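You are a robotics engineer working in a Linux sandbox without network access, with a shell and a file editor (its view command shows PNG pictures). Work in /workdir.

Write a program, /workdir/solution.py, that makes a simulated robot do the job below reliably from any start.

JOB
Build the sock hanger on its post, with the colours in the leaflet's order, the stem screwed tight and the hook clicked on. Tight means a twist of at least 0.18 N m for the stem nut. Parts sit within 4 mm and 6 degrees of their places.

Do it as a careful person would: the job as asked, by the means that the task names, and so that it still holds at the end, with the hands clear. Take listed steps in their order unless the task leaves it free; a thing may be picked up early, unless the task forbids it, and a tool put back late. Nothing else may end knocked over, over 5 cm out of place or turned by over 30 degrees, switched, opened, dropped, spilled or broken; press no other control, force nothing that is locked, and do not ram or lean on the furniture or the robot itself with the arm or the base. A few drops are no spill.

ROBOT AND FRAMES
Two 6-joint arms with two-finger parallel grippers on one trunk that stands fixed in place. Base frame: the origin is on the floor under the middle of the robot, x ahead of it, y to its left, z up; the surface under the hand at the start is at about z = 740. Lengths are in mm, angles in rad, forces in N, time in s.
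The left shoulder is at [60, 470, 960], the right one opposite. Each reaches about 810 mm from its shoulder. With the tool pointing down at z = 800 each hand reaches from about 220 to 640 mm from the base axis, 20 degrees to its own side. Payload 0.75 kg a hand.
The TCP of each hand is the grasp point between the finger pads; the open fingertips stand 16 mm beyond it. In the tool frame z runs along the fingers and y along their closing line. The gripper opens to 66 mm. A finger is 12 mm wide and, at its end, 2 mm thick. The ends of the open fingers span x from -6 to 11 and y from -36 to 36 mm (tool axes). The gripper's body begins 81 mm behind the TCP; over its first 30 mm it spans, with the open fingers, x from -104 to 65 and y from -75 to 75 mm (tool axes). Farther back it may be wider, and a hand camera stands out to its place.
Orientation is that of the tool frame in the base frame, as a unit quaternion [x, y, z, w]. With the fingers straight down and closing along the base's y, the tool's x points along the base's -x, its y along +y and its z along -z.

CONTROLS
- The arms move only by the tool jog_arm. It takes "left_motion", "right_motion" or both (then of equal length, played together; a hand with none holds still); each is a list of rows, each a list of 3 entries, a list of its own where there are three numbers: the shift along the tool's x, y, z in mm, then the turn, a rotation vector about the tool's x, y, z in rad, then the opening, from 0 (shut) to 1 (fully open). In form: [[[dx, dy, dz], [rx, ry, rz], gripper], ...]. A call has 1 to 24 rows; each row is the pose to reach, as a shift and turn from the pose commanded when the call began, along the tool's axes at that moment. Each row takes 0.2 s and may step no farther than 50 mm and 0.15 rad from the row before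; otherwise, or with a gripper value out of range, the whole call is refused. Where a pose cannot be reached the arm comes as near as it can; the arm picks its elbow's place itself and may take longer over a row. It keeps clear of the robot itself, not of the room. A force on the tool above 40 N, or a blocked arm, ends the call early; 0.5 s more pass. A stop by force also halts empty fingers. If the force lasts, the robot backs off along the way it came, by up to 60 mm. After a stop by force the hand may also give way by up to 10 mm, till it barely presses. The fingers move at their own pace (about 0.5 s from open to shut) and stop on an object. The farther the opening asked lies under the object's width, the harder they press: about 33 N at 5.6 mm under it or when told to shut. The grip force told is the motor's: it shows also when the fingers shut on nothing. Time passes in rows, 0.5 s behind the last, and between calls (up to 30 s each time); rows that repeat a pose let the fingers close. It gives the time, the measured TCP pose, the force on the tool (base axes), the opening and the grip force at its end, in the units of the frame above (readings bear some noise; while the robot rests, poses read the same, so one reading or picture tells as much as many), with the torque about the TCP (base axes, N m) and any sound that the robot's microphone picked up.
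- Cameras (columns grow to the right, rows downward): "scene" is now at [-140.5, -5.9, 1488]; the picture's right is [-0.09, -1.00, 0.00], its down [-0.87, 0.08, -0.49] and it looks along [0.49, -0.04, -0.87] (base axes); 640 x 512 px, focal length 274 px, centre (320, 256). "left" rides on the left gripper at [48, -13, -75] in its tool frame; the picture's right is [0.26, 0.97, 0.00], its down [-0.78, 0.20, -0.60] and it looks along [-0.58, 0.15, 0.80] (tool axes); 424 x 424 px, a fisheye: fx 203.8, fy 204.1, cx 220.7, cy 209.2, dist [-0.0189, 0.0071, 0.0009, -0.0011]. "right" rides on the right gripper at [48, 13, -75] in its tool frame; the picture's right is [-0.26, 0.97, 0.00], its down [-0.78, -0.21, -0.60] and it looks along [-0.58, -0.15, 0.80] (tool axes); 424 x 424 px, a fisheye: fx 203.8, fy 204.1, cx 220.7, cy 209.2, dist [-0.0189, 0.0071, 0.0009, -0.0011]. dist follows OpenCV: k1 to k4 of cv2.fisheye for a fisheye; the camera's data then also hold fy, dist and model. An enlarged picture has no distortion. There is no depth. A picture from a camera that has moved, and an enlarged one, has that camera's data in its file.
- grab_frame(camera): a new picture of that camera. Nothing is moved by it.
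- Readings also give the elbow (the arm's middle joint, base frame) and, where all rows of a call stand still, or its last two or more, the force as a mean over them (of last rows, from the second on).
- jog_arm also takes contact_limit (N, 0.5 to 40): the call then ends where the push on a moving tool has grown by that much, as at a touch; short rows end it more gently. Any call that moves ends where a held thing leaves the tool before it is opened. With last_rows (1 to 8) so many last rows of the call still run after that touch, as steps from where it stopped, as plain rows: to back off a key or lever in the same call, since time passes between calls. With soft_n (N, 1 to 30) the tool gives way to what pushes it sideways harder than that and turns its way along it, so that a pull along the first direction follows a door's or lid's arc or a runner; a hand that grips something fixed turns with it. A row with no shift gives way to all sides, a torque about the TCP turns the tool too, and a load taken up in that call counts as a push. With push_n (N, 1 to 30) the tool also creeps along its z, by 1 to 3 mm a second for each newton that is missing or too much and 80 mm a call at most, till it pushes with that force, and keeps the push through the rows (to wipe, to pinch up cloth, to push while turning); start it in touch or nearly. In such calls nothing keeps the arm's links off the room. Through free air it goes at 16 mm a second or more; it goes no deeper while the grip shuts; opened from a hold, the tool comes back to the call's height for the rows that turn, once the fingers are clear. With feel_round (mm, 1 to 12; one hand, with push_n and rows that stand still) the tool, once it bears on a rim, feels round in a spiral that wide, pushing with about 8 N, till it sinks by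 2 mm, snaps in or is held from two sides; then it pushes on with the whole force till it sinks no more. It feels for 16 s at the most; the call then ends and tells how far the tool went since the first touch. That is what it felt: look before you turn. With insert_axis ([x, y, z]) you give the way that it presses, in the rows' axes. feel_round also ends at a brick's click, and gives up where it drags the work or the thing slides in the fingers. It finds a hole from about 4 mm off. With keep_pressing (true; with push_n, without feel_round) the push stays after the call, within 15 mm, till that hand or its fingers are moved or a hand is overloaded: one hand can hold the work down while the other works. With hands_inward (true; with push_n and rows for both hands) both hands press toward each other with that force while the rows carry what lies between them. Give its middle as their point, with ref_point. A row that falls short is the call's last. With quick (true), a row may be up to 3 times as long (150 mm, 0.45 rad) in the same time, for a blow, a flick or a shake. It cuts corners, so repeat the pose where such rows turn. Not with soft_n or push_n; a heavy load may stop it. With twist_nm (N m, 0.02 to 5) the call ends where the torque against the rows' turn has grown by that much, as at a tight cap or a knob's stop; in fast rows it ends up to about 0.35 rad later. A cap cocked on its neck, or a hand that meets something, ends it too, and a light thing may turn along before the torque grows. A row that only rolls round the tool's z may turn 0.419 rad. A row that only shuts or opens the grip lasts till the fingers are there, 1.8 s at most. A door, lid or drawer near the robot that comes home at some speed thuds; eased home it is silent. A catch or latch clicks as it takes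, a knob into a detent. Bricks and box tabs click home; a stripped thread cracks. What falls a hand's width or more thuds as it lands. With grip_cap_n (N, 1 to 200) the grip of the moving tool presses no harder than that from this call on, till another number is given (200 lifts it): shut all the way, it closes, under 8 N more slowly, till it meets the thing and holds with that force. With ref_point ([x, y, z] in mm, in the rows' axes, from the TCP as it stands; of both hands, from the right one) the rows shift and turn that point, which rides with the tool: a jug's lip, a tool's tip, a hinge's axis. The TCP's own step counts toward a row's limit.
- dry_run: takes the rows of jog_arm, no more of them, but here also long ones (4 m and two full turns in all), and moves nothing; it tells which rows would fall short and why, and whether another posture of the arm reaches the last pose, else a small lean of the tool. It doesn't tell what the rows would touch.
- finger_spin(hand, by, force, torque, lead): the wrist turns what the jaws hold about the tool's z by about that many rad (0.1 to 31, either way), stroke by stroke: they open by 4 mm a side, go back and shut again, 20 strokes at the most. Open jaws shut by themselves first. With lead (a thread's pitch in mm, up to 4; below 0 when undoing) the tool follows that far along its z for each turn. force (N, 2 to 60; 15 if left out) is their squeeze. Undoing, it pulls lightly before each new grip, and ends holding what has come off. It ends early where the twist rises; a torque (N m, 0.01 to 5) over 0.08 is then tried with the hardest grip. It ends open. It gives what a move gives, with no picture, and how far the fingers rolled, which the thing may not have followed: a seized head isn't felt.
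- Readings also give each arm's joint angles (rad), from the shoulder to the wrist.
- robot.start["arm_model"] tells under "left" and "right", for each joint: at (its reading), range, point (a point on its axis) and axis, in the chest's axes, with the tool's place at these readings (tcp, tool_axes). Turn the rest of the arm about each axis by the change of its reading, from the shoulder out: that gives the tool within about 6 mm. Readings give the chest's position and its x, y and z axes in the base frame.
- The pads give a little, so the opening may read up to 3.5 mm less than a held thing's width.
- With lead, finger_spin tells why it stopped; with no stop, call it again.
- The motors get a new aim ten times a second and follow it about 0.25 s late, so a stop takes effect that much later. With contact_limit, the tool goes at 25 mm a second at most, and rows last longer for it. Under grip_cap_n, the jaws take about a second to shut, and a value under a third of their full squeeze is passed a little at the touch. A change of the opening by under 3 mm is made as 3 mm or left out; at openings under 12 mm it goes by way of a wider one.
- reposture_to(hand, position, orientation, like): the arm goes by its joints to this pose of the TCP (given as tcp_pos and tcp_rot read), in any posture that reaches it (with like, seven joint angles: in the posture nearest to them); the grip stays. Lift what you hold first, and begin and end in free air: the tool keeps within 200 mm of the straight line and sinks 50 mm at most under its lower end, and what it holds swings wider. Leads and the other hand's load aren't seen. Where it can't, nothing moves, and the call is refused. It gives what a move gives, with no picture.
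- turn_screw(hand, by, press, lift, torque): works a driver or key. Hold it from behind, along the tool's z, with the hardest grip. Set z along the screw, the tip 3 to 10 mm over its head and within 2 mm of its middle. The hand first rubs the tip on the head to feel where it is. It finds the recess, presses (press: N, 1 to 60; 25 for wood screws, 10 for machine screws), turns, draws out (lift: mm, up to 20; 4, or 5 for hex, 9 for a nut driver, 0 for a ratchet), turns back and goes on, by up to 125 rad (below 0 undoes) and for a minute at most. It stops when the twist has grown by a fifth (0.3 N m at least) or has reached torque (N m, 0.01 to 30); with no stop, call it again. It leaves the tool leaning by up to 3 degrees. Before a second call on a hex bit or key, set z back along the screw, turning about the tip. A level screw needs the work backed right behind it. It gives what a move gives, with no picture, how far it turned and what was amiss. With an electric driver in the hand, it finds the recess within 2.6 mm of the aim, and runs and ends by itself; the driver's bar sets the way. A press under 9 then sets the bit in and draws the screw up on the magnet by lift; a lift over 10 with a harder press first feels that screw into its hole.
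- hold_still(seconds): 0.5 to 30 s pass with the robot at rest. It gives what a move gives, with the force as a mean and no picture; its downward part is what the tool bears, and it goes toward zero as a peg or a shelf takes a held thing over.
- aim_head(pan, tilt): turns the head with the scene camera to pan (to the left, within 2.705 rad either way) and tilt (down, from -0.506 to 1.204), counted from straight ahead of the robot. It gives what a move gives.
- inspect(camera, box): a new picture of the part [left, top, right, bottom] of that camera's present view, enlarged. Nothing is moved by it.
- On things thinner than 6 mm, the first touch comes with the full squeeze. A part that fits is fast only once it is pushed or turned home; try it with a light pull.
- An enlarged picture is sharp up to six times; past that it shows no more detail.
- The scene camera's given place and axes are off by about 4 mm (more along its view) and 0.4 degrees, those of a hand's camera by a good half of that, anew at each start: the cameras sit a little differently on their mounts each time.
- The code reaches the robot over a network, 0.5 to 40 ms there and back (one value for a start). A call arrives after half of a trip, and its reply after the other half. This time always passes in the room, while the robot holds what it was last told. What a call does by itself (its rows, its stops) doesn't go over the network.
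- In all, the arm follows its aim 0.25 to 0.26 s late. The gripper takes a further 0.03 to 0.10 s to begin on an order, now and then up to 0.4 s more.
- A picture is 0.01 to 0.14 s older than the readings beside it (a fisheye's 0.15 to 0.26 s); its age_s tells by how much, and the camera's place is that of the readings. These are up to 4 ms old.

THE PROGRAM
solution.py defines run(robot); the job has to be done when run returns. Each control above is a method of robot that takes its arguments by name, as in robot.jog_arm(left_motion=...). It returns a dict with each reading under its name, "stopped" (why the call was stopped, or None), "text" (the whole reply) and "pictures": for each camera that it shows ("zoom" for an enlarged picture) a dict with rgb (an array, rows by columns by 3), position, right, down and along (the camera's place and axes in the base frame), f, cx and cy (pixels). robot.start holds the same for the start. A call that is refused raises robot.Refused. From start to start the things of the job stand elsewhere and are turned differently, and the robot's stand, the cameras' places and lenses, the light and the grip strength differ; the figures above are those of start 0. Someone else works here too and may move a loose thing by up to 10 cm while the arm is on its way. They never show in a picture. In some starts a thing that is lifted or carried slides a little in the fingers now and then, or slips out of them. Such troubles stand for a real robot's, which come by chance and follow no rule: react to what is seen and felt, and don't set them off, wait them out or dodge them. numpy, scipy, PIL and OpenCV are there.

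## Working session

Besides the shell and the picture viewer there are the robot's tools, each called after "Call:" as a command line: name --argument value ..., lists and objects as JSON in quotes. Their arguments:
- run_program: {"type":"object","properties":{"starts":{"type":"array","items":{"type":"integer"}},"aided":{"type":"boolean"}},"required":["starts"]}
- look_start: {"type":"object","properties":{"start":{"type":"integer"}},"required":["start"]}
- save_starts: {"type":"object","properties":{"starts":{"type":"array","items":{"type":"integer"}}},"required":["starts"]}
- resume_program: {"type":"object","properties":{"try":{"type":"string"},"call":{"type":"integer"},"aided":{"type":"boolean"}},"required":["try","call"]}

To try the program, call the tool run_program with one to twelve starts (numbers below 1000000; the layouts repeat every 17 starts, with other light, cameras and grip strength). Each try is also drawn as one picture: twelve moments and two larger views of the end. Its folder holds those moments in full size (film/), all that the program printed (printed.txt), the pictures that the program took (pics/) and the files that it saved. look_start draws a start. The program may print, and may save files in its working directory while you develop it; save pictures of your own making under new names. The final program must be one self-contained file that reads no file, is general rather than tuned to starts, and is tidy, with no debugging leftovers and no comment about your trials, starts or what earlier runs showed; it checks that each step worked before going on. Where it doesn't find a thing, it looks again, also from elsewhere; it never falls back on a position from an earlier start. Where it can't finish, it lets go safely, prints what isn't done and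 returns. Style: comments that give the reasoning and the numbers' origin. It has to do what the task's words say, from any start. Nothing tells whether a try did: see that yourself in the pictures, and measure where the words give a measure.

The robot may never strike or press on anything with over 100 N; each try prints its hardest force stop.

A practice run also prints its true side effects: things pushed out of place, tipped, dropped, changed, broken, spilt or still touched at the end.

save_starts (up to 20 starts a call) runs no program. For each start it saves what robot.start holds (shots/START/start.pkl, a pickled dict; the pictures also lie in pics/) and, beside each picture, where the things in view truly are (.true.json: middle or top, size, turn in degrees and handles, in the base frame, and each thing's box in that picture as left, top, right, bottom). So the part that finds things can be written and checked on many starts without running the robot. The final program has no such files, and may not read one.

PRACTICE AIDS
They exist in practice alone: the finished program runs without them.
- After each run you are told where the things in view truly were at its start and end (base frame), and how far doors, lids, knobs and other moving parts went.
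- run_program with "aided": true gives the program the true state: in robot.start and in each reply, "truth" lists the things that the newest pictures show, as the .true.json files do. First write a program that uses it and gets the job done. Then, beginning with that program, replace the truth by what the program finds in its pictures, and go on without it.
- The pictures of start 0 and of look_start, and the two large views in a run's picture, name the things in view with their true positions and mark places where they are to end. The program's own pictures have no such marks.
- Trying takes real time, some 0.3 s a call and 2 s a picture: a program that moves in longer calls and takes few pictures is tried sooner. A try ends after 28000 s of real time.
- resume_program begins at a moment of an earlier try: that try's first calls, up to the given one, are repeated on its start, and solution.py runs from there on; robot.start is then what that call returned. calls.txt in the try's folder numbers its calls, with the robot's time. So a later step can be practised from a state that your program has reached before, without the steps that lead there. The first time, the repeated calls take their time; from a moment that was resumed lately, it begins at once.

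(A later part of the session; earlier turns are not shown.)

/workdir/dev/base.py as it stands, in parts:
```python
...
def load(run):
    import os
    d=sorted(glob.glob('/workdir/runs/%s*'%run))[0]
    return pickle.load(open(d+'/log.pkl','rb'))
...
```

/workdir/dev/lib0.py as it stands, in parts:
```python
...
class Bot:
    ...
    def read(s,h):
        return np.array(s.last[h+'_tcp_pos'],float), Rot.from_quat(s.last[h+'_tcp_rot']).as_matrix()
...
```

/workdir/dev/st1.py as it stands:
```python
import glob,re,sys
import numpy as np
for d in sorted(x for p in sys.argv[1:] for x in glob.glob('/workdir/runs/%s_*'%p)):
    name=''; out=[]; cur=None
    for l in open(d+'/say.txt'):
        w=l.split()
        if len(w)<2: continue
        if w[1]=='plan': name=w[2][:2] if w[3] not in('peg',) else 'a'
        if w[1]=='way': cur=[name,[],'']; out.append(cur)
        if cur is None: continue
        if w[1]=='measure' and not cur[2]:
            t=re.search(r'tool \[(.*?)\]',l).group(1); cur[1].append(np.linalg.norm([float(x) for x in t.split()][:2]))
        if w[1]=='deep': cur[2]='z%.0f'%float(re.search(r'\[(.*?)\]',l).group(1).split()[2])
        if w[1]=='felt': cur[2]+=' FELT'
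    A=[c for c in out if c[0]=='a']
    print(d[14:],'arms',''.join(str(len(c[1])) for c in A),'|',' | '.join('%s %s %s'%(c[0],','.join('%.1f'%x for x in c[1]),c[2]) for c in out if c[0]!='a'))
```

Call:
run_program --starts '[340,341,342,343,345,346,347,348]'

```text
start 340: the program ran to its end; ended at 1659 s after 1086 calls; force stops 0; side effects: none; picture: runs/030_start340/film.png
truly, at the start (base frame, mm): blue peg arm middle [375.0, 234.0, 785.0], turned -5.0 degrees; green peg arm middle [382.0, -327.0, 785.0], turned -5.0 degrees; yellow peg arm middle [382.0, 322.0, 785.0], turned -5.0 degrees; pink peg arm middle [375.0, -414.0, 785.0], turned -5.0 degrees; blue peg arm middle [386.0, -283.0, 785.0], turned -5.0 degrees; green peg arm middle [379.0, 278.0, 785.0], turned -5.0 degrees; yellow peg arm middle [378.0, -371.0, 785.0], turned -5.0 degrees; pink peg arm middle [372.0, 191.0, 785.0], turned -5.0 degrees; locking disc middle [576.0, 58.0, 749.0], turned -144.0 degrees; stem nut middle [301.0, -145.0, 754.0], turned 4.0 degrees; swivel hook middle [652.0, -120.0, 747.0], turned -64.0 degrees; eight-sided hub middle [430.0, 0.0, 831.0], turned -90.0 degrees; arm rack middle [352.0, 258.0, 774.0], turned -95.0 degrees; arm rack middle [355.0, -346.0, 774.0], turned -95.0 degrees; peg board middle [515.0, -310.0, 751.0], turned -90.0 degrees
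truly, at the end (base frame, mm): blue peg arm middle [432.0, 96.0, 799.0], turned 89.0 degrees; green peg arm middle [497.0, -69.0, 799.0], turned -46.0 degrees; yellow peg arm middle [526.0, -2.0, 799.0], turned -1.0 degrees; pink peg arm middle [360.0, -66.0, 799.0], turned -137.0 degrees; blue peg arm middle [428.0, -96.0, 799.0], turned -92.0 degrees; green peg arm middle [364.0, 69.0, 799.0], turned 134.0 degrees; yellow peg arm middle [334.0, 2.0, 799.0], turned 179.0 degrees; pink peg arm middle [500.0, 66.0, 799.0], turned 44.0 degrees; locking disc middle [430.0, 0.0, 846.0], turned 110.0 degrees; stem nut middle [430.0, 0.0, 888.0], turned -163.0 degrees; swivel hook middle [430.0, 0.0, 952.0], turned -179.0 degrees; arm rack middle [358.0, -344.0, 774.0], turned -95.0 degrees; arm rack middle [352.0, 261.0, 774.0], turned -95.0 degrees; peg board middle [515.0, -310.0, 751.0], turned -90.0 degrees
The stem nut is down, and tightened with 0.45 N m.
The sock hanger is built.

start 341: the program ran to its end; ended at 1463 s after 988 calls; force stops 0; side effects: none; picture: runs/030_start341/film.png
truly, at the start (base frame, mm): blue peg arm middle [355.0, 268.0, 785.0], turned 0.0 degrees; green peg arm middle [380.0, -337.0, 785.0], turned 31.0 degrees; yellow peg arm middle [354.0, 356.0, 785.0], turned 0.0 degrees; pink peg arm middle [424.0, -413.0, 785.0], turned 31.0 degrees; blue peg arm middle [357.0, -299.0, 785.0], turned 31.0 degrees; green peg arm middle [354.0, 312.0, 785.0], turned 0.0 degrees; yellow peg arm middle [402.0, -375.0, 785.0], turned 31.0 degrees; pink peg arm middle [355.0, 224.0, 785.0], turned 0.0 degrees; locking disc middle [524.0, 317.0, 749.0], turned 51.0 degrees; stem nut middle [318.0, -123.0, 754.0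], turned -171.0 degrees; swivel hook middle [553.0, -116.0, 747.0], turned -89.0 degrees; eight-sided hub middle [480.0, 0.0, 831.0], turned -90.0 degrees; arm rack middle [329.0, 290.0, 774.0], turned -90.0 degrees; arm rack middle [369.0, -369.0, 774.0], turned -59.0 degrees
truly, at the end (base frame, mm): blue peg arm middle [482.0, 96.0, 799.0], turned 88.0 degrees; green peg arm middle [546.0, -70.0, 799.0], turned -46.0 degrees; yellow peg arm middle [384.0, 2.0, 799.0], turned 178.0 degrees; pink peg arm middle [410.0, -66.0, 799.0], turned -137.0 degrees; blue peg arm middle [477.0, -96.0, 799.0], turned -92.0 degrees; green peg arm middle [414.0, 69.0, 799.0], turned 133.0 degrees; yellow peg arm middle [576.0, -3.0, 799.0], turned -2.0 degrees; pink peg arm middle [550.0, 66.0, 799.0], turned 44.0 degrees; locking disc middle [480.0, 0.0, 846.0], turned 73.0 degrees; stem nut middle [480.0, 0.0, 888.0], turned -166.0 degrees; swivel hook middle [480.0, 0.0, 952.0], turned 90.0 degrees; arm rack middle [376.0, -367.0, 774.0], turned -59.0 degrees; arm rack middle [331.0, 290.0, 774.0], turned -90.0 degrees; peg board middle [565.0, -310.0, 751.0], turned -90.0 degrees
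Trying again, since the right arm was stopped: stopped in row 7 (right hand): the held thing left the tool; the commanded pose is now the measured one.
The stem nut is down, and tightened with 0.46 N m.
The sock hanger is built.

start 342: the program ran to its end; ended at 1636 s after 1064 calls; force stops 0; side effects: none; picture: runs/030_start342/film.png
truly, at the start (base frame, mm): blue peg arm middle [337.0, 133.0, 785.0], turned -2.0 degrees; green peg arm middle [350.0, -435.0, 785.0], turned 15.0 degrees; yellow peg arm middle [340.0, 221.0, 785.0], turned -2.0 degrees; pink peg arm middle [373.0, -520.0, 785.0], turned 15.0 degrees; blue peg arm middle [339.0, -392.0, 785.0], turned 15.0 degrees; green peg arm middle [338.0, 177.0, 785.0], turned -2.0 degrees; yellow peg arm middle [361.0, -477.0, 785.0], turned 15.0 degrees; pink peg arm middle [336.0, 89.0, 785.0], turned -2.0 degrees; locking disc middle [566.0, 158.0, 749.0], turned 89.0 degrees; stem nut middle [293.0, -272.0, 754.0], turned 0.0 degrees; swivel hook middle [520.0, -223.0, 749.0], turned 39.0 degrees; eight-sided hub middle [430.0, -100.0, 831.0], turned -90.0 degrees; arm rack middle [312.0, 156.0, 774.0], turned -92.0 degrees; peg board middle [509.0, -330.0, 751.0], turned -102.0 degrees; arm rack middle [331.0, -463.0, 774.0], turned -75.0 degrees
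truly, at the end (base frame, mm): blue peg arm middle [430.0, -4.0, 799.0], turned 90.0 degrees; green peg arm middle [497.0, -169.0, 799.0], turned -46.0 degrees; yellow peg arm middle [526.0, -101.0, 799.0], turned -1.0 degrees; pink peg arm middle [361.0, -167.0, 799.0], turned -136.0 degrees; blue peg arm middle [429.0, -196.0, 799.0], turned -91.0 degrees; green peg arm middle [362.0, -31.0, 799.0], turned 134.0 degrees; yellow peg arm middle [333.0, -99.0, 799.0], turned 179.0 degrees; pink peg arm middle [498.0, -33.0, 799.0], turned 44.0 degrees; locking disc middle [430.0, -100.0, 846.0], turned 37.0 degrees; stem nut middle [430.0, -100.0, 888.0], turned -88.0 degrees; swivel hook middle [430.0, -100.0, 952.0], turned 91.0 degrees; arm rack middle [336.0, -461.0, 774.0], turned -76.0 degrees; peg board middle [509.0, -330.0, 751.0], turned -102.0 degrees; arm rack middle [314.0, 150.0, 774.0], turned -91.0 degrees; eight-sided hub middle [430.0, -100.0, 831.0], turned -91.0 degrees
The stem nut is down, and tightened with 0.30 N m.
The sock hanger is built.

start 343: the program ran to its end; ended at 1663 s after 1115 calls; force stops 0; side effects: none; picture: runs/030_start343/film.png
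truly, at the start (base frame, mm): blue peg arm middle [510.0, 304.0, 785.0], turned 36.0 degrees; green peg arm middle [474.0, -286.0, 785.0], turned -3.0 degrees; yellow peg arm middle [458.0, 375.0, 785.0], turned 36.0 degrees; pink peg arm middle [470.0, -374.0, 785.0], turned -3.0 degrees; blue peg arm middle [477.0, -242.0, 785.0], turned -3.0 degrees; green peg arm middle [484.0, 339.0, 785.0], turned 36.0 degrees; yellow peg arm middle [472.0, -330.0, 785.0], turned -3.0 degrees; pink peg arm middle [536.0, 268.0, 785.0], turned 36.0 degrees; locking disc middle [386.0, -39.0, 749.0], turned 41.0 degrees; stem nut middle [725.0, -416.0, 754.0], turned 66.0 degrees; swivel hook middle [522.0, -158.0, 747.0], turned -103.0 degrees; arm rack middle [448.0, -306.0, 774.0], turned -93.0 degrees; eight-sided hub middle [530.0, -50.0, 831.0], turned -90.0 degrees; arm rack middle [476.0, 306.0, 774.0], turned -54.0 degrees
truly, at the end (base frame, mm): blue peg arm middle [531.0, 46.0, 799.0], turned 89.0 degrees; green peg arm middle [596.0, -120.0, 799.0], turned -46.0 degrees; yellow peg arm middle [626.0, -52.0, 799.0], turned -1.0 degrees; pink peg arm middle [461.0, -117.0, 799.0], turned -136.0 degrees; blue peg arm middle [528.0, -146.0, 799.0], turned -91.0 degrees; green peg arm middle [463.0, 19.0, 799.0], turned 134.0 degrees; yellow peg arm middle [434.0, -48.0, 799.0], turned 179.0 degrees; pink peg arm middle [599.0, 17.0, 799.0], turned 44.0 degrees; locking disc middle [530.0, -50.0, 846.0], turned -90.0 degrees; stem nut middle [530.0, -50.0, 888.0], turned 148.0 degrees; swivel hook middle [530.0, -50.0, 952.0], turned 160.0 degrees; arm rack middle [450.0, -306.0, 774.0], turned -92.0 degrees; arm rack middle [476.0, 308.0, 774.0], turned -55.0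 degrees
The stem nut is down, and tightened with 0.36 N m.
The sock hanger is built.

start 345: the program ran to its end; ended at 1036 s after 684 calls; force stops 1, the hardest at 40 N; side effects: sd hub tipped; picture: runs/030_start345/film.png
truly, at the start (base frame, mm): blue peg arm middle [440.0, 337.0, 785.0], turned -25.0 degrees; green peg arm middle [408.0, -252.0, 785.0], turned -3.0 degrees; yellow peg arm middle [477.0, 417.0, 785.0], turned -25.0 degrees; pink peg arm middle [403.0, -340.0, 785.0], turned -3.0 degrees; blue peg arm middle [411.0, -208.0, 785.0], turned -3.0 degrees; green peg arm middle [459.0, 377.0, 785.0], turned -25.0 degrees; yellow peg arm middle [405.0, -296.0, 785.0], turned -3.0 degrees; pink peg arm middle [421.0, 297.0, 785.0], turned -25.0 degrees; locking disc middle [590.0, 183.0, 749.0], turned 163.0 degrees; stem nut middle [637.0, -377.0, 754.0], turned -96.0 degrees; swivel hook middle [481.0, -127.0, 747.0], turned 91.0 degrees; arm rack middle [381.0, -272.0, 774.0], turned -93.0 degrees; eight-sided hub middle [530.0, 50.0, 831.0], turned -90.0 degrees; arm rack middle [426.0, 368.0, 774.0], turned -115.0 degrees; peg board middle [615.0, -260.0, 751.0], turned -90.0 degrees
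truly, at the end (base frame, mm): blue peg arm middle [469.0, 83.0, 919.0], turned 129.0 degrees; green peg arm middle [584.0, -37.0, 850.0], turned -43.0 degrees; yellow peg arm middle [455.0, 69.0, 788.0], turned 145.0 degrees; pink peg arm middle [404.0, -341.0, 785.0], turned -4.0 degrees; blue peg arm middle [554.0, -30.0, 789.0], turned -51.0 degrees; green peg arm middle [443.0, 95.0, 851.0], turned 137.0 degrees; yellow peg arm middle [572.0, -12.0, 919.0], turned -35.0 degrees; pink peg arm middle [524.0, 40.0, 949.0], turned 46.0 degrees; locking disc middle [639.0, 315.0, 749.0], turned 176.0 degrees; stem nut middle [637.0, -377.0, 754.0], turned -96.0 degrees; swivel hook middle [521.0, -485.0, 747.0], turned -121.0 degrees; arm rack middle [431.0, 364.0, 774.0], turned -116.0 degrees; arm rack middle [382.0, -274.0, 774.0], turned -94.0 degrees; peg board middle [615.0, -260.0, 751.0], turned -90.0 degrees
Trying again, since the right arm was stopped: stopped in row 13 (right hand): the force on the tool passed its limit at 40 N (the readings are from after the stop); the commanded pose is now the measured one.
Trying again, since no hand can get at the pink peg arm.
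Trying again, since no hand can get at the pink peg arm.
Trying again, since no hand can get at the pink peg arm.
Trying again, since no hand can get at the pink peg arm.
Giving up, since no hand can get at the pink peg arm.
Not done: pink peg arm, pink peg arm, disc, stem nut, hook

start 346: the program ran to its end; ended at 1472 s after 948 calls; force stops 0; side effects: none; picture: runs/030_start346/film.png
truly, at the start (base frame, mm): blue peg arm middle [416.0, 215.0, 785.0], turned -6.0 degrees; green peg arm middle [415.0, -342.0, 785.0], turned -5.0 degrees; yellow peg arm middle [425.0, 302.0, 785.0], turned -6.0 degrees; pink peg arm middle [407.0, -430.0, 785.0], turned -5.0 degrees; blue peg arm middle [420.0, -298.0, 785.0], turned -5.0 degrees; green peg arm middle [421.0, 258.0, 785.0], turned -6.0 degrees; yellow peg arm middle [411.0, -386.0, 785.0], turned -5.0 degrees; pink peg arm middle [412.0, 171.0, 785.0], turned -6.0 degrees; locking disc middle [611.0, 243.0, 749.0], turned 113.0 degrees; stem nut middle [484.0, -156.0, 754.0], turned 3.0 degrees; swivel hook middle [609.0, -213.0, 747.0], turned 80.0 degrees; eight-sided hub middle [480.0, 0.0, 831.0], turned -90.0 degrees; arm rack middle [388.0, -361.0, 774.0], turned -95.0 degrees; arm rack middle [393.0, 239.0, 774.0], turned -96.0 degrees
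truly, at the end (base frame, mm): blue peg arm middle [482.0, 96.0, 799.0], turned 89.0 degrees; green peg arm middle [547.0, -69.0, 799.0], turned -46.0 degrees; yellow peg arm middle [576.0, -2.0, 799.0], turned -1.0 degrees; pink peg arm middle [410.0, -67.0, 799.0], turned -136.0 degrees; blue peg arm middle [478.0, -96.0, 799.0], turned -91.0 degrees; green peg arm middle [413.0, 69.0, 799.0], turned 134.0 degrees; yellow peg arm middle [384.0, 2.0, 799.0], turned 179.0 degrees; pink peg arm middle [549.0, 66.0, 799.0], turned 44.0 degrees; locking disc middle [480.0, 0.0, 846.0], turned 19.0 degrees; stem nut middle [480.0, 0.0, 888.0], turned 175.0 degrees; swivel hook middle [480.0, 0.0, 952.0], turned 1.0 degrees; arm rack middle [391.0, -362.0, 774.0], turned -95.0 degrees; arm rack middle [390.0, 239.0, 774.0], turned -91.0 degrees; peg board middle [645.0, -338.0, 751.0], turned -57.0 degrees
Trying again, since the right arm was stopped: stopped in row 6 (right hand): the held thing left the tool; the commanded pose is now the measured one.
The stem nut is down, and tightened with 0.70 N m.
The sock hanger is built.

start 347: the program ran to its end; ended at 1499 s after 965 calls; force stops 0; side effects: none; picture: runs/030_start347/film.png
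truly, at the start (base frame, mm): blue peg arm middle [446.0, 342.0, 785.0], turned 22.0 degrees; green peg arm middle [367.0, -245.0, 785.0], turned 10.0 degrees; yellow peg arm middle [413.0, 423.0, 785.0], turned 22.0 degrees; pink peg arm middle [383.0, -332.0, 785.0], turned 10.0 degrees; blue peg arm middle [359.0, -202.0, 785.0], turned 10.0 degrees; green peg arm middle [429.0, 383.0, 785.0], turned 22.0 degrees; yellow peg arm middle [375.0, -289.0, 785.0], turned 10.0 degrees; pink peg arm middle [462.0, 301.0, 785.0], turned 22.0 degrees; locking disc middle [596.0, 165.0, 749.0], turned -121.0 degrees; stem nut middle [614.0, -59.0, 754.0], turned 161.0 degrees; swivel hook middle [532.0, -312.0, 753.0], turned -39.0 degrees; eight-sided hub middle [480.0, 50.0, 831.0], turned -90.0 degrees; arm rack middle [346.0, -272.0, 774.0], turned -80.0 degrees; peg board middle [582.0, -232.0, 751.0], turned -108.0 degrees; arm rack middle [414.0, 353.0, 774.0], turned -68.0 degrees
truly, at the end (base frame, mm): blue peg arm middle [480.0, 147.0, 799.0], turned 90.0 degrees; green peg arm middle [548.0, -17.0, 799.0], turned -45.0 degrees; yellow peg arm middle [576.0, 51.0, 799.0], turned 0.0 degrees; pink peg arm middle [583.0, 482.0, 776.0], turned 40.0 degrees; blue peg arm middle [480.0, -46.0, 799.0], turned -90.0 degrees; green peg arm middle [412.0, 119.0, 799.0], turned 135.0 degrees; yellow peg arm middle [384.0, 50.0, 799.0], turned -180.0 degrees; pink peg arm middle [548.0, 118.0, 799.0], turned 45.0 degrees; locking disc middle [664.0, 342.0, 749.0], turned -104.0 degrees; stem nut middle [443.0, -482.0, 754.0], turned 87.0 degrees; swivel hook middle [532.0, -312.0, 753.0], turned -39.0 degrees; arm rack middle [420.0, 352.0, 774.0], turned -67.0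 degrees; arm rack middle [352.0, -265.0, 774.0], turned -80.0 degrees; peg board middle [582.0, -232.0, 751.0], turned -108.0 degrees
Trying again, since the pink peg arm has slid in the fingers.
Trying again, since the other hand cannot take the pink peg arm.
Trying again, since the pink peg arm has slid in the fingers.
Trying again, since the other hand cannot take the pink peg arm.
Trying again, since the pink peg arm has slid in the fingers.
Giving up, since the pink peg arm has slid in the fingers.
Not done: pink peg arm, disc, stem nut, hook

start 348: the program ran to its end; ended at 1612 s after 1113 calls; force stops 0; side effects: none; picture: runs/030_start348/film.png
truly, at the start (base frame, mm): blue peg arm middle [443.0, 234.0, 785.0], turned 3.0 degrees; green peg arm middle [442.0, -320.0, 785.0], turned 20.0 degrees; yellow peg arm middle [438.0, 322.0, 785.0], turned 3.0 degrees; pink peg arm middle [472.0, -403.0, 785.0], turned 20.0 degrees; blue peg arm middle [427.0, -279.0, 785.0], turned 20.0 degrees; green peg arm middle [441.0, 278.0, 785.0], turned 3.0 degrees; yellow peg arm middle [457.0, -361.0, 785.0], turned 20.0 degrees; pink peg arm middle [446.0, 190.0, 785.0], turned 3.0 degrees; locking disc middle [717.0, 341.0, 749.0], turned -150.0 degrees; stem nut middle [647.0, 73.0, 754.0], turned -157.0 degrees; swivel hook middle [483.0, -215.0, 747.0], turned -117.0 degrees; arm rack middle [416.0, 255.0, 774.0], turned -87.0 degrees; eight-sided hub middle [530.0, 0.0, 831.0], turned -90.0 degrees; arm rack middle [426.0, -349.0, 774.0], turned -70.0 degrees; peg board middle [615.0, -310.0, 751.0], turned -90.0 degrees
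truly, at the end (base frame, mm): blue peg arm middle [532.0, 96.0, 799.0], turned 89.0 degrees; green peg arm middle [596.0, -70.0, 799.0], turned -46.0 degrees; yellow peg arm middle [626.0, -3.0, 799.0], turned -1.0 degrees; pink peg arm middle [460.0, -66.0, 799.0], turned -136.0 degrees; blue peg arm middle [527.0, -96.0, 799.0], turned -91.0 degrees; green peg arm middle [463.0, 69.0, 799.0], turned 134.0 degrees; yellow peg arm middle [434.0, 2.0, 799.0], turned 179.0 degrees; pink peg arm middle [600.0, 66.0, 799.0], turned 44.0 degrees; locking disc middle [529.0, 0.0, 846.0], turned 118.0 degrees; stem nut middle [530.0, 0.0, 888.0], turned 176.0 degrees; swivel hook middle [530.0, 0.0, 952.0], turned 161.0 degrees; arm rack middle [431.0, -347.0, 774.0], turned -70.0 degrees; arm rack middle [424.0, 249.0, 774.0], turned -86.0 degrees; peg board middle [615.0, -310.0, 751.0], turned -90.0 degrees
The stem nut is down, and tightened with 0.38 N m.
The sock hanger is built.
```

```bash
cd /workdir; tail -48 runs/030_start345/say.txt | cut -c1-175; echo; awk '/plan pink/{f=1} f' runs/030_start347/say.txt | cut -c1-175 | tail -90
```

```text
 725 measure2 [0.77 0.79 0.66 0.73] [119 267 155 121] tool [ 0.18  0.58 -0.81] mm [0.18 0.22 0.56] deg part [-0.14 -0.   -0.22] mm [0.07 0.37 0.12] deg
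 737   deep [ 1.73 -2.93 21.63] mm [-0.45 -0.76 -0.88] deg
 738 measure [0.75 0.75 0.71 0.7 ] [ 57 218 146 108] tool [-0.98 -0.32  0.51] mm [-0.21 -0.39 -0.14] deg part [ 0.05  0.2  -0.07] mm [-0.32  0.79  0.51] deg
 742 way 5 [1.85 2.25 2.45 2.52 2.63 2.65]
 744 watch 90 15
 756 measure [0.74 0.8  0.68 0.69] [ 59 172 156 161] tool [-0.17 -0.1  -0.67] mm [-0.09  0.08  0.14] deg part [0.21 0.42 0.15] mm [0.5  0.06 0.06] deg
 760 measure [0.7  0.8  0.67 0.66] [ 43 173 157 133] tool [ 0.46 -0.2   0.27] mm [ 0.1  -0.2   0.27] deg part [ 0.23  0.15 -0.19] mm [ 0.67  0.15 -0.16] deg
 760 watch 30 15
 772 measure2 [0.8  0.8  0.66 0.72] [177 251 136 103] tool [ 0.55  0.44 -0.82] mm [-0.29  0.08 -0.07] deg part [ 0.21 -0.1  -0.3 ] mm [-0.08  0.03 -0.03] deg
 784   deep [-0.16  1.49 10.86] mm [-0.54 -0.18  0.28] deg
 785 measure [0.57 0.79 0.65 0.68] [ 21 209 151  96] tool [ 0.06 -0.97  0.65] mm [ 0.33  0.   -0.46] deg part [-0.45  0.25  0.14] mm [-0.   -0.    0.42] deg
 792 measure [0.74 0.79 0.71 0.69] [ 54 204 142 104] tool [-0.38  0.73 -0.18] mm [-0.15  0.06  0.42] deg part [-0.37  0.23 -5.27] mm [1.48 1.57 0.02] deg
 792   seated yellow peg arm True [-0.3   0.05  0.42] mm [1.46 1.58 0.01] deg
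 792 plan pink peg arm left [96,7/-15t] 5.5 
 803 sight pink peg arm 2 0.79 [ 3.02  0.28 -0.95] mm [ 0.21 -1.88 -1.33] deg
 808 close left width 10.8 [0.05 0.44 0.05] mm [ 0.02 -0.01 -0.06] deg
 810   rack 1584 0.88 -0.16 [9.2, -4.7, -0.3]
 812 pass right [3,9/+45t] 3.5
 832 sight pink peg arm 2 0.73 [ 0.32 -2.29  2.08] mm [-0.72 -2.16 -0.15] deg
 838 close right width 10.8 [-0.32 -0.57  0.24] mm [ 0.18 -0.13  0.29] deg
 842 way 7 [3.53 3.87]
 846 watch 300 15
 854 measure [0.64 0.78 0.67 0.68] [ 36 122 122  79] tool [ 1.15 -0.4  -0.33] mm [-0.49  0.15  0.04] deg part [ 2.84  1.54 -0.77] mm [ 0.42 -0.95 -0.61] deg
 859 measure [0.67 0.76 0.66 0.7 ] [ 30 114 120  74] tool [-0.26 -0.23  0.13] mm [ 0.04 -0.14 -0.04] deg part [ 0.21 -0.12 -0.14] mm [-0.58  0.03 -0.49] deg
 859 watch 255 15
 863 measure2 [0.76 0.71 0.69 0.54] [116 108  75  55] tool [-0.11 -0.03 -0.43] mm [0.66 0.78 1.66] deg part [ 0.14  0.43 -0.19] mm [ 0.7  -0.22  0.66] deg
 870 measure [0.66 0.69 0.69 0.61] [ 39 113 123  68] tool [-0.68  0.68  0.29] mm [-0.21  0.27 -0.77] deg part [1.   0.29 0.4 ] mm [ 0.2  -0.31  1.21] deg
 870 watch 0 15
 881 measure2 [0.66 0.79 0.61 0.65] [114 152  69 109] tool [ 0.31 -0.89 -0.63] mm [0.09 0.07 0.49] deg part [ 0.02 -0.08 -0.32] mm [ 0.13 -0.12  0.19] deg
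 891   deep [-0.08 -0.04 11.73] mm [-0.31 -0.2   0.05] deg
 892 measure [0.67 0.79 0.64 0.62] [ 25 188 127 103] tool [0.5  1.48 0.97] mm [-0.7  -0.66 -1.06] deg part [-1.66 -0.87  1.15] mm [-0.59  0.08 -0.52] deg
 905 measure [0.   0.04 0.25 0.15] [ 23 213  92 123] tool [-3.    0.57  8.38] mm [-0.27  0.63  0.54] deg part [0.16 0.08 1.61] mm [ 1.89 -2.11 -2.01] deg
 905 watch 300 45
 912 measure [0.   0.01 0.23 0.16] [ 7 87 93 84] tool [-0.15  3.99  0.24] mm [-1.54 -0.23  2.06] deg part [0.07 0.02 0.07] mm [ 0.08 -0.08 -0.06] deg
 912 watch 15 15
 928 measure [0.   0.03 0.27 0.06] [  6 225  91 124] tool [-1.08  3.09  1.85] mm [-2.05 -0.48  2.01] deg part [-0.06 -0.1  -1.29] mm [-1.15  1.19  0.01] deg
 928   seated pink peg arm False [-0.06  0.02  3.67] mm [-0.  0. -0.] deg
 944 watch 90 35
 950 measure [0.   0.14 0.03 0.14] [117 103 111 107] tool [-3.33  0.04 -2.06] mm [ 0.07 -0.53 -0.21] deg part [0.54 0.23 0.75] mm [ 2.44 -1.11  4.13] deg
 950 watch 15 25
 959 HEARD None stopped in row 13 (right hand): the force on the tool passed its limit at 40 N (the readings are from after the stop); the commanded pose is now the measured o
 959 TROUBLE the right arm was stopped: stopped in row 13 (right hand): the force on the tool passed its limit at 40 N (the readings are from after the stop); the commanded po
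 983 TROUBLE no hand can get at the pink peg arm 
 998 TROUBLE no hand can get at the pink peg arm 
1010 TROUBLE no hand can get at the pink peg arm 
1022 TROUBLE no hand can get at the pink peg arm 
1034 TROUBLE no hand can get at the pink peg arm 
1036 END ['pink peg arm', 'pink peg arm', 'disc', 'stem nut', 'hook']

 912 measure [0.65 0.62 0.66 0.67] [117  77  67 115] tool [-0.56 -0.04  0.12] mm [-0.51 -1.43  2.11] deg part [-3.86 -1.32 10.8 ] mm [-1.77 -0.92  0.  ] deg
 912   seated pink peg arm True [-3.64  1.85 11.85] mm [-1.9   0.59  0.01] deg
 926 watch 90 25
 932 measure [0.71 0.74 0.74 0.68] [ 53 107 133 116] tool [ 1.08  0.13 -1.44] mm [ 0.16  0.63 -1.43] deg part [  3.44   1.36 -11.75] mm [-1.03  1.    0.18] deg
 943 measure [0.68 0.75 0.74 0.68] [ 47 106 136 117] tool [-0.34  0.21  0.61] mm [ 0.02 -0.15  0.38] deg part [ 0.45  0.11 -0.43] mm [ 0.06 -0.07 -0.1 ] deg
 943   seated pink peg arm True [ 0.43  0.11 -0.25] mm [-1.93  1.93  0.1 ] deg
 943 plan pink peg arm right [3,9/-35t] 2.5 
 950 sight pink peg arm 2 0.77 [ 2.56  1.39 -1.06] mm [ 1.03 -1.48  0.71] deg
 956 close right width 10.7 [ 0.2  -0.1   1.77] mm [ 0.19  0.25 -0.14] deg
 958   rack 1162 0.92 0.34 [1.1, 0.1, -2.1]
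 960 way 0 [1.63 1.92 2.31]
 973 watch 330 15
 984 measure [0.71 0.79 0.59 0.58] [ 34 106  71 114] tool [-0.87  1.3   0.19] mm [ 0.23  0.44 -0.45] deg part [0.01 0.52 2.77] mm [ 0.63 -0.55  0.56] deg
 991 measure [0.73 0.77 0.6  0.55] [50 88 70 95] tool [ 0.07 -0.11 -0.06] mm [-0.02 -0.07 -0.12] deg part [ 0.08 -0.16 -0.08] mm [-0.46 -0.09 -0.01] deg
 991 watch 255 15
1003 measure2 [0.67 0.68 0.53 0.62] [98 37 96 84] tool [-0.38  0.28 -1.35] mm [ 0.44  0.4  -0.04] deg part [-0.01  0.05 -0.54] mm [0.22 0.09 0.01] deg
1010 measure [0.72 0.62 0.59 0.62] [46 62 71 96] tool [0.2  0.01 1.31] mm [-0.5  -0.21 -0.07] deg part [0.19 0.9  1.19] mm [ 0.94 -0.58  0.31] deg
1010 watch 240 45
1017 measure2 [0.56 0.75 0.62 0.6 ] [66 92 96 80] tool [-0.65 -2.68 -2.03] mm [-0.07 -0.83  0.4 ] deg part [ 0.53 -0.07 -0.94] mm [ 1.21 -1.51  0.51] deg
1024 measure [0.71 0.75 0.52 0.59] [37 82 76 72] tool [0.67 2.12 2.04] mm [ 0.18  0.75 -0.35] deg part [0.68 1.05 2.72] mm [-0.36  0.49 -0.38] deg
1034 watch 15 15
1043 measure2 [0.67 0.62 0.56 0.6 ] [ 79 184  73  61] tool [-2.87 -0.81 -0.45] mm [-0.04 -0.49 -1.02] deg part [-1.34 -1.33 -0.05] mm [-0.76  0.64 -0.54] deg
1056   deep [-4.59 -0.01 24.18] mm [ 0.04  1.4  -0.07] deg
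1058 measure [0.7  0.6  0.64 0.58] [ 45 160  61  51] tool [2.49 1.21 0.62] mm [-0.51  0.65  1.03] deg part [-3.24 -4.87 -0.99] mm [-9.23  7.    0.62] deg
1061 way 1 [1.66 1.96 2.36]
1070 watch 255 25
1076 measure [0.74 0.74 0.65 0.66] [46 69 66 85] tool [-0.97  1.01  0.19] mm [ 0.3   0.11 -0.03] deg part [-1.17  1.52  0.7 ] mm [ 1.51  1.09 -0.03] deg
1076 TROUBLE the pink peg arm has slid in the fingers 
1089 TROUBLE the other hand cannot take the pink peg arm 
1121 plan pink peg arm right [3,9/-35o] 1.3 
1126 sight pink peg arm 2 0.75 [-0.49 -2.95  0.76] mm [-2.06 -0.9   0.23] deg
1133 close right width 10.7 [-1.2   0.41 -0.7 ] mm [ 0.1  -0.24  0.09] deg
1135 way 4 [1.29 1.35 1.46 1.54 2.09 2.09]
1140 watch 300 15
1149 measure [0.65 0.78 0.5  0.59] [ 81 146  26  90] tool [-0.44 -1.01 -0.29] mm [ 0.63 -0.74  0.14] deg part [-0.67  1.95 -1.31] mm [0.77 0.77 0.21] deg
1156 measure [0.49 0.75 0.47 0.65] [ 66 115  23  80] tool [-0.06  0.65 -0.79] mm [ 1.2  -1.24 -0.18] deg part [-0.37 -1.53  1.28] mm [-2.85  1.66 -1.21] deg
1156 watch 240 35
1164 measure2 [0.75 0.7  0.64 0.57] [117  49  81  57] tool [-0.24 -0.2  -0.6 ] mm [1.19 0.53 1.08] deg part [ 0.22  0.64 -0.26] mm [ 1.04 -0.53  0.19] deg
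1176   deep [-6.26  0.27 21.79] mm [-0.19  1.69  0.09] deg
1177 measure [0.66 0.65 0.41 0.57] [105  56  20  51] tool [-1.33 -0.84  4.07] mm [-0.78 -0.7  -0.03] deg part [-3.47 -2.69 -0.1 ] mm [-2.74  3.52  1.14] deg
1180 way 5 [1.26 1.46 1.6  1.71 1.79 1.93 1.96 1.99 2.16]
1186 watch 300 15
1196 measure [0.56 0.78 0.3  0.6 ] [ 48 137  12  88] tool [-0.04  0.3  -1.49] mm [ 1.11 -1.4   0.51] deg part [ 1.03 -0.54  1.1 ] mm [-2.11 -0.55 -0.32] deg
1202 measure [0.58 0.75 0.3  0.63] [ 43 115  10  80] tool [-0.21 -0.38  0.33] mm [-0.06  0.12 -0.8 ] deg part [-0.07 -0.69 -0.45] mm [-0.84 -0.54  0.48] deg
1202 watch 240 35
1209 measure2 [0.75 0.67 0.63 0.55] [118  54  81  58] tool [-0.16 -0.38 -0.19] mm [ 1.5   1.19 -0.05] deg part [-0.13  0.42 -0.03] mm [ 0.86  0.01 -0.13] deg
1221   deep [-6.51  1.08 21.95] mm [-0.05  1.53  0.13] deg
1222 measure [0.58 0.67 0.35 0.57] [80 68 16 55] tool [-1.67 -0.49  2.78] mm [-1.22  0.41  2.41] deg part [-5.27 -4.36  1.97] mm [-4.67  5.21 -1.55] deg
1226 way 0 [1.22 1.42 1.48 1.68 1.72 1.94 2.02 2.02]
1232 watch 255 45
1238 measure [0.52 0.71 0.5  0.58] [ 27 113  35  95] tool [ 0.43  1.61 -1.63] mm [ 2.57 -0.66  1.77] deg part [ 2.16 -0.01 -1.15] mm [-0.77 -0.56  1.38] deg
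1238 TROUBLE the pink peg arm has slid in the fingers 
1250 TROUBLE the other hand cannot take the pink peg arm 
1273 plan pink peg arm right [3,9/-30o] 1.3 
1278 sight pink peg arm 2 0.63 [ 10.57  20.52 -29.01] mm [-26.05  12.6    3.35] deg
1278 plan pink peg arm right [10,9/-40t] 3.6 
1287 sight pink peg arm 2 0.75 [ 4.77  3.43 -6.05] mm [ 3.46  2.22 -0.57] deg
1287 plan pink peg arm right [96,7/-60o] 4.0 
1296 sight pink peg arm 2 0.72 [-0.19  1.8  -1.21] mm [-0.89  0.88 -0.45] deg
1302 close right width 11.0 [ 0.08 -0.11 -0.53] mm [-0.2  -0.3   0.28] deg
1304 pass left [10,9/+10o] 2.0
1315 sight pink peg arm 2 0.74 [-2.84 -0.73  1.55] mm [ 1.15 -1.33 -0.05] deg
1321 close left width 11.3 [ 1.15  0.27 -7.82] mm [ 0.86 -0.24  0.06] deg
1324 way 0 [2.  2.2 2.8]
1327 watch 120 15
1338 measure [0.54 0.76 0.04 0.64] [ 76 105   7 119] tool [-3.88  5.79 -0.98] mm [0.46 0.67 2.84] deg part [ 0.94 -1.06 -0.36] mm [-1.39  0.62  0.01] deg
1345 measure [0.66 0.73 0.07 0.59] [ 75  90   4 102] tool [-0.76  3.96 -4.  ] mm [ 0.31 -1.85  0.59] deg part [-0.88 -1.81  2.  ] mm [-2.05  0.94  0.11] deg
1345 watch 45 15
1358 measure2 [0.74 0.49 0.6  0.48] [86 38 98 33] tool [ 2.88 -4.14  0.91] mm [ 1.21  0.59 -1.38] deg part [-0.01 -0.28  0.03] mm [ 0.77 -0.29 -0.36] deg
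1358 slid 0.48 36 [ 0.53 -2.2  13.3 ] mm [-1.74  3.98 -0.81] deg
1358 measure2 [0.66 0.49 0.6  0.26] [109  36 103  27] tool [ 3.01 -0.16  8.91] mm [ 1.17  0.24 -1.07] deg part [1.32 2.43 3.99] mm [ 3.35 -2.8   0.51] deg
1358 watch 345 15
1366 measure2 [0.72 0.77 0.59 0.58] [ 82 141  98 102] tool [ 5.2  -7.43  2.54] mm [ 1.28  0.36 -1.5 ] deg part [ 0.14 -0.41  0.5 ] mm [ 1.3  -0.97 -0.26] deg
1366 TROUBLE the pink peg arm has slid in the fingers 
1380 pass right [96,7/-45t] 0.0
1393 sight pink peg arm 2 0.75 [-0.29  1.54 -1.98] mm [ 1.78 -0.6   0.49] deg
1400 close right width 11.0 [ 0.2  -0.48  0.45] mm [-0.02  0.21 -0.12] deg
1403 pass left [10,9/+10o] 2.0
1422 sight pink peg arm 2 0.77 [-0.83  1.37  0.67] mm [ 1.58 -0.44  0.55] deg
1428 close left width 11.0 [ 0.27 -0.11 -2.15] mm [ 0.12  0.21 -0.01] deg
1432 way 0 [2.  2.2 2.8]
1434 watch 120 15
1440 measure [0.67 0.7  0.03 0.67] [ 75 118  21 116] tool [-6.77 10.43 -6.37] mm [-1.84  1.43  0.67] deg part [ 0.51 -2.03  2.87] mm [-0.26 -0.08 -0.44] deg
1448 measure [0.69 0.71 0.01 0.67] [80 98 18 97] tool [-0.89  2.28 -2.5 ] mm [0.42 1.69 2.25] deg part [-0.09 -1.05  1.15] mm [-1.47 -0.41  0.4 ] deg
1448 watch 15 15
1462 measure2 [0.7  0.15 0.64 0.59] [ 98 120  96  51] tool [ 1.86 -2.2   1.43] mm [0.35 0.83 0.87] deg part [-0.42 -0.49  0.38] mm [-0.6   0.78  0.14] deg
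1462 slid 0.69 92 [ 10.03 -11.78   2.15] mm [ 0.69 -3.04  0.92] deg
1462 measure2 [0.67 0.64 0.66 0.63] [98 88 76 67] tool [11.87 -5.24  2.5 ] mm [-0.11  0.22 -1.08] deg part [1.4  0.41 0.29] mm [-0.76  0.26 -0.5 ] deg
1462 TROUBLE the pink peg arm has slid in the fingers 
1498 END ['pink peg arm', 'disc', 'stem nut', 'hook']
```

```bash
cd /workdir; python3 dev/st1.py 030; grep -h "  rack" runs/030_*/say.txt | awk '{printf "%s/%s/%s  ", $3,$4,$5} END {print ""}'; for r in runs/030_*; do echo $r; grep -E "TROUBLE|SHORT|DRY" $r/say.txt | cut -c1-150 | head -12; done; cat dev/showm.py
```

```text
030_start340 arms 322232222442 | di 0.2,1.1 z23 | st 1.9,0.2 z8 | ho 0.4,2.6 z5
030_start341 arms 432222422 | di 1.1,0.2 z26 | st 1.2,0.3 z9 | ho 0.9,0.6 z3
030_start342 arms 22243622422 | di 1.3,0.4,3.9,0.9 z35 FELT | di 1.6,1.1 z24 | st 1.2,0.2 z6 | ho 1.1,0.5,0.5 z5
030_start343 arms 2322224244 | di 1.2,0.4,12.9,1.1 z34 FELT | di 0.5,0.1 z28 | st 1.3,0.2,1.0 z6 | ho 0.8,0.6 z2
030_start345 arms 322422223 | 
030_start346 arms 22224422 | di 0.6,0.1 z21 | st 0.6,0.6 z7 | ho 1.4,1.1 z2
030_start347 arms 224224334122122 | 
030_start348 arms 244242442 | di 1.2,0.4 z24 | st 1.2,0.3,1.7,0.4 z7 | ho 2.0,0.3,0.7 z1
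1613/0.97/0.30  1172/0.92/0.05  1353/0.89/0.13  1595/0.91/0.35  563/0.89/-0.08  1779/0.96/0.27  885/0.99/0.15  647/0.93/-0.13  1614/0.84/0.46  1169/0.82/-0.03  1261/0.86/0.01  2266/0.65/0.02  1263/0.84/0.26  2321/0.87/-0.06  1606/0.97/-0.02  892/0.80/-0.09  892/0.78/-0.16  1377/0.93/0.06  1394/0.96/0.41  1650/0.85/0.25  1606/0.87/0.16  1922/0.90/0.13  1485/0.93/0.71  1502/0.84/0.51  888/0.85/-0.02  1201/0.96/0.20  854/0.83/0.04  1432/0.92/-0.06  1726/0.85/0.12  1748/0.97/0.18  1048/0.95/-0.02  996/0.78/-0.17  663/0.85/-0.05  1504/0.90/0.49  2266/0.73/-0.01  1406/0.83/-0.02  1393/0.88/0.29  1888/0.96/0.02  1584/0.88/-0.16  1569/0.98/0.50  1094/0.95/-0.08  1149/0.85/0.05  2266/0.85/0.06  1729/0.94/-0.04  1707/0.97/0.30  1187/0.98/-0.02  854/0.68/-0.17  701/0.72/-0.32  1728/0.94/0.32  2266/0.64/-0.01  1541/0.51/-0.02  1221/0.88/0.02  652/0.83/-0.15  797/0.82/-0.07  1162/0.92/0.34  1201/0.73/0.00  776/0.89/-0.08  1581/0.88/0.10  2166/0.89/0.07  1665/0.68/0.18  1360/0.92/0.20  1628/0.97/0.07  1052/0.78/0.03  
runs/030_start340
runs/030_start341
 500 TROUBLE the right arm was stopped: stopped in row 7 (right hand): the held thing left the tool; the commanded pose is now the measured one 
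runs/030_start342
runs/030_start343
runs/030_start345
 959 TROUBLE the right arm was stopped: stopped in row 13 (right hand): the force on the tool passed its limit at 40 N (the readings are from after th
 983 TROUBLE no hand can get at the pink peg arm 
 998 TROUBLE no hand can get at the pink peg arm 
1010 TROUBLE no hand can get at the pink peg arm 
1022 TROUBLE no hand can get at the pink peg arm 
1034 TROUBLE no hand can get at the pink peg arm 
runs/030_start346
 132 TROUBLE the right arm was stopped: stopped in row 6 (right hand): the held thing left the tool; the commanded pose is now the measured one 
runs/030_start347
1076 TROUBLE the pink peg arm has slid in the fingers 
1089 TROUBLE the other hand cannot take the pink peg arm 
1238 TROUBLE the pink peg arm has slid in the fingers 
1250 TROUBLE the other hand cannot take the pink peg arm 
1366 TROUBLE the pink peg arm has slid in the fingers 
1462 TROUBLE the pink peg arm has slid in the fingers 
runs/030_start348
exec(open('/workdir/dev/base.py').read())
# showm.py run slice [scale cols]: measure views with the fitted edges
def shape_of(n): return ARMS[n.split()[0]] if 'peg arm' in n else {'hub':HUB,'disc':DISC,'stem nut':NUT,'hook':HOOK,'post':POST,'rack':RACK,'board':BOARD,'leaflet':LEAFLET,'furniture':FURNITURE}[n]
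if __name__=='__main__':
  L=load(sys.argv[1]); E=[(i,e) for i,e in enumerate(L) if e['tag']=='measure']; print(len(E)); ims=[]
  for i,e in (eval('E[%s]'%sys.argv[2]) if ':' in sys.argv[2] else [E[int(k)] for k in sys.argv[2].split(',')]):
    v=unpack(e['view']); x=e['x']; c=e['centre']; ride=x[e['k']]
    items=[(shape_of(e['name']),nudged(e['part'],x[0]*e.get('held',1)+x[2]-ride,c))]+[(shape_of(n),nudged(T,-ride,c)) for n,T in e['things'] if n in e['refs']]
    hid=[(gripper_shape(round(e['widths'][0])),nudged(e['own'],x[0]-ride,c)),(gripper_shape(round(e['widths'][1])),nudged(e['mate'],x[1]-ride,c))]+[(shape_of(n),nudged(T,-ride,c)) for n,T in e['things'][1:] if T is not None and n not in e['refs']]
    im=v.rgb.astype(np.uint8)[:,:,::-1].copy(); im=cv2.resize(im,None,fx=1.5,fy=1.5,interpolation=cv2.INTER_CUBIC)
    for b,(S,T) in enumerate(items):
        t=Trace(S,T,v,hid+items[:b]+items[b+1:])
        for (u,w),k in zip((t.uv+0.5)*1.5-0.5,t.kind): cv2.circle(im,(int(u*16),int(w*16)),12,[(255,0,0),(0,0,255),(0,255,0)][k],-1,cv2.LINE_AA,4)
    ims.append(label(im,str(i)))
  sheet(ims,int(sys.argv[4]) if len(sys.argv)>4 else 2,sc=float(sys.argv[3]) if len(sys.argv)>3 else 1)
```

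```bash
cd /workdir; python3 dev/showm.py 030_start345 -18:-6 0.62 4
```

```text
112
```

View /workdir/pics/m.png

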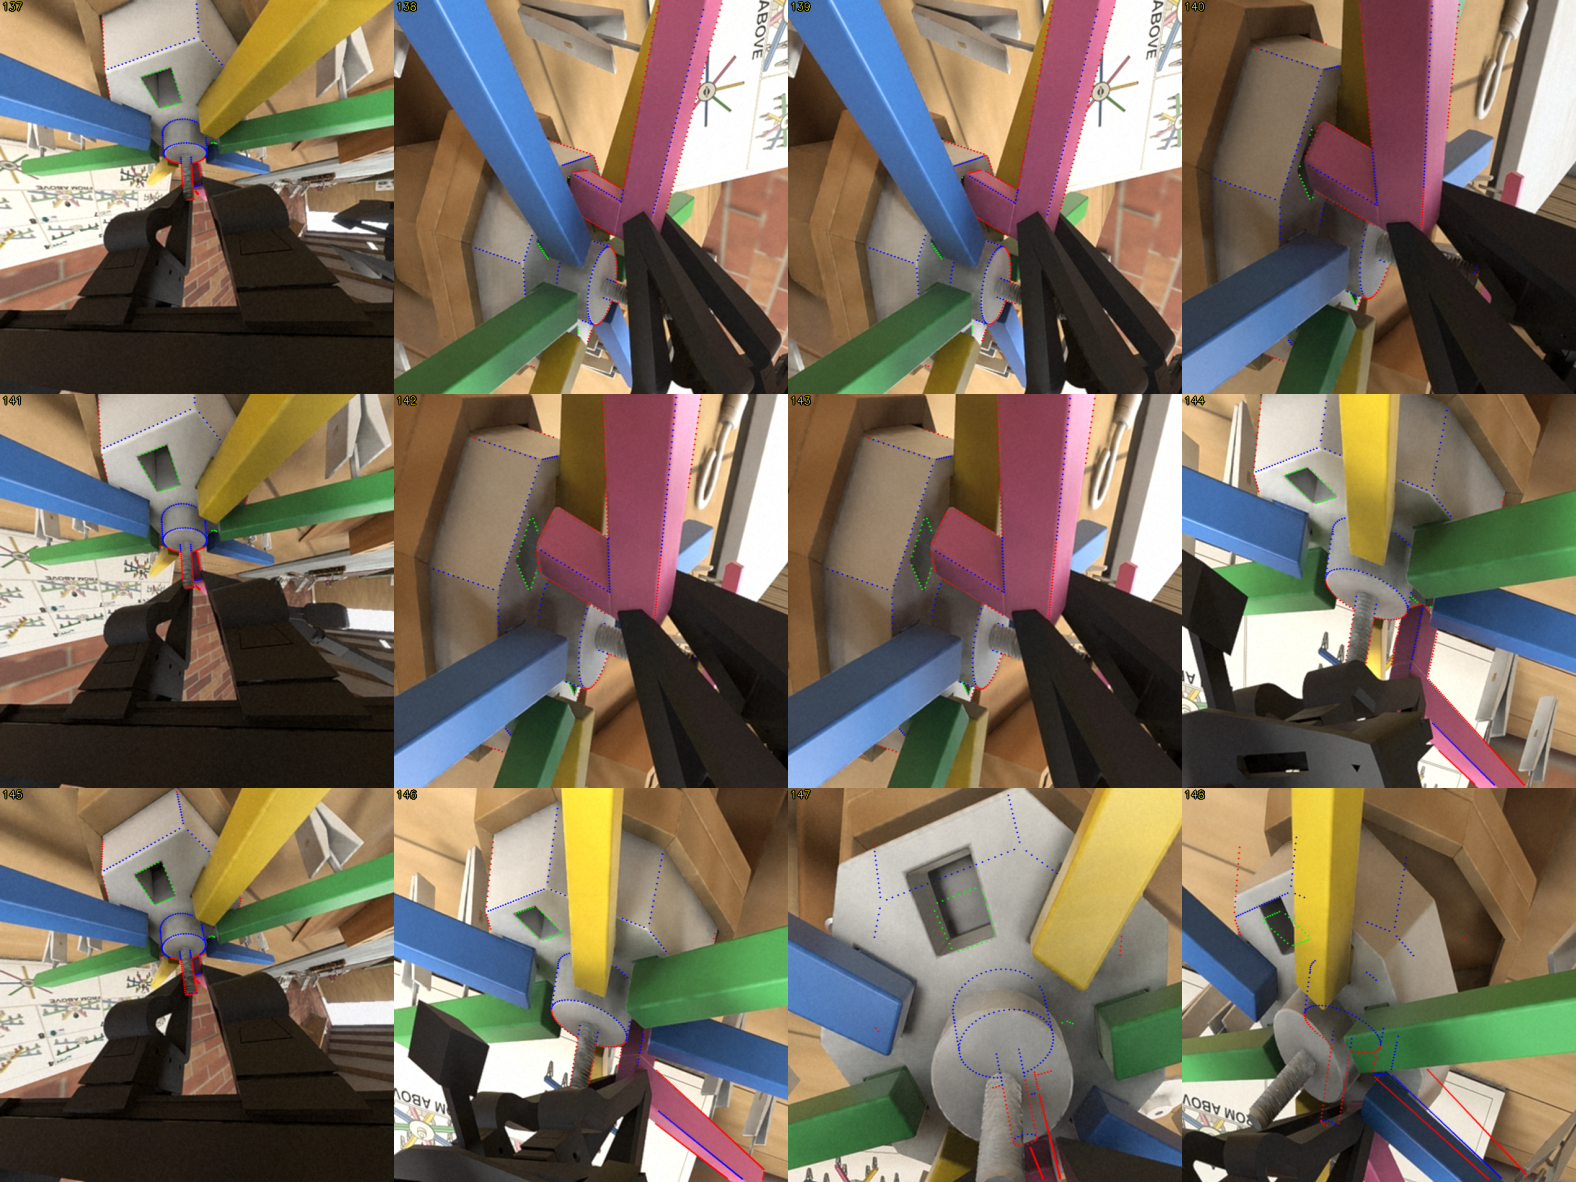

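```bash
cd /workdir; awk '$2>880 && $2<912' runs/030_start345/calls.txt; python3 - <<'EOF'
exec(open('/workdir/dev/base.py').read())
print([(e['label'],e['call'],round(e['time'])) for e in load('030_start345') if e['tag']=='snap'])
EOF
```

```text
588 880.7 s hold_still
589 880.8 s inspect
590 882.6 s reposture_to
591 883.4 s reposture_to
592 884.1 s reposture_to
593 884.9 s reposture_to
594 890.2 s jog_arm
595 891.4 s jog_arm
596 892.4 s hold_still
597 892.4 s inspect
598 892.4 s inspect
599 895.4 s jog_arm
600 901.4 s jog_arm
601 903.5 s jog_arm
602 904.6 s hold_still
603 904.6 s inspect
604 904.6 s inspect
605 905.9 s dry_run
606 911.1 s jog_arm
[('surveyed', 47, 66), ('blue peg arm done', 144, 201), ('blue peg arm done', 202, 278), ('green peg arm done', 266, 381), ('green peg arm done', 346, 506), ('yellow peg arm done', 432, 642), ('yellow peg arm done', 528, 792), ('trouble', 630, 959), ('trouble', 646, 983), ('trouble', 655, 998), ('trouble', 664, 1010), ('trouble', 673, 1022), ('trouble', 682, 1034)]
```

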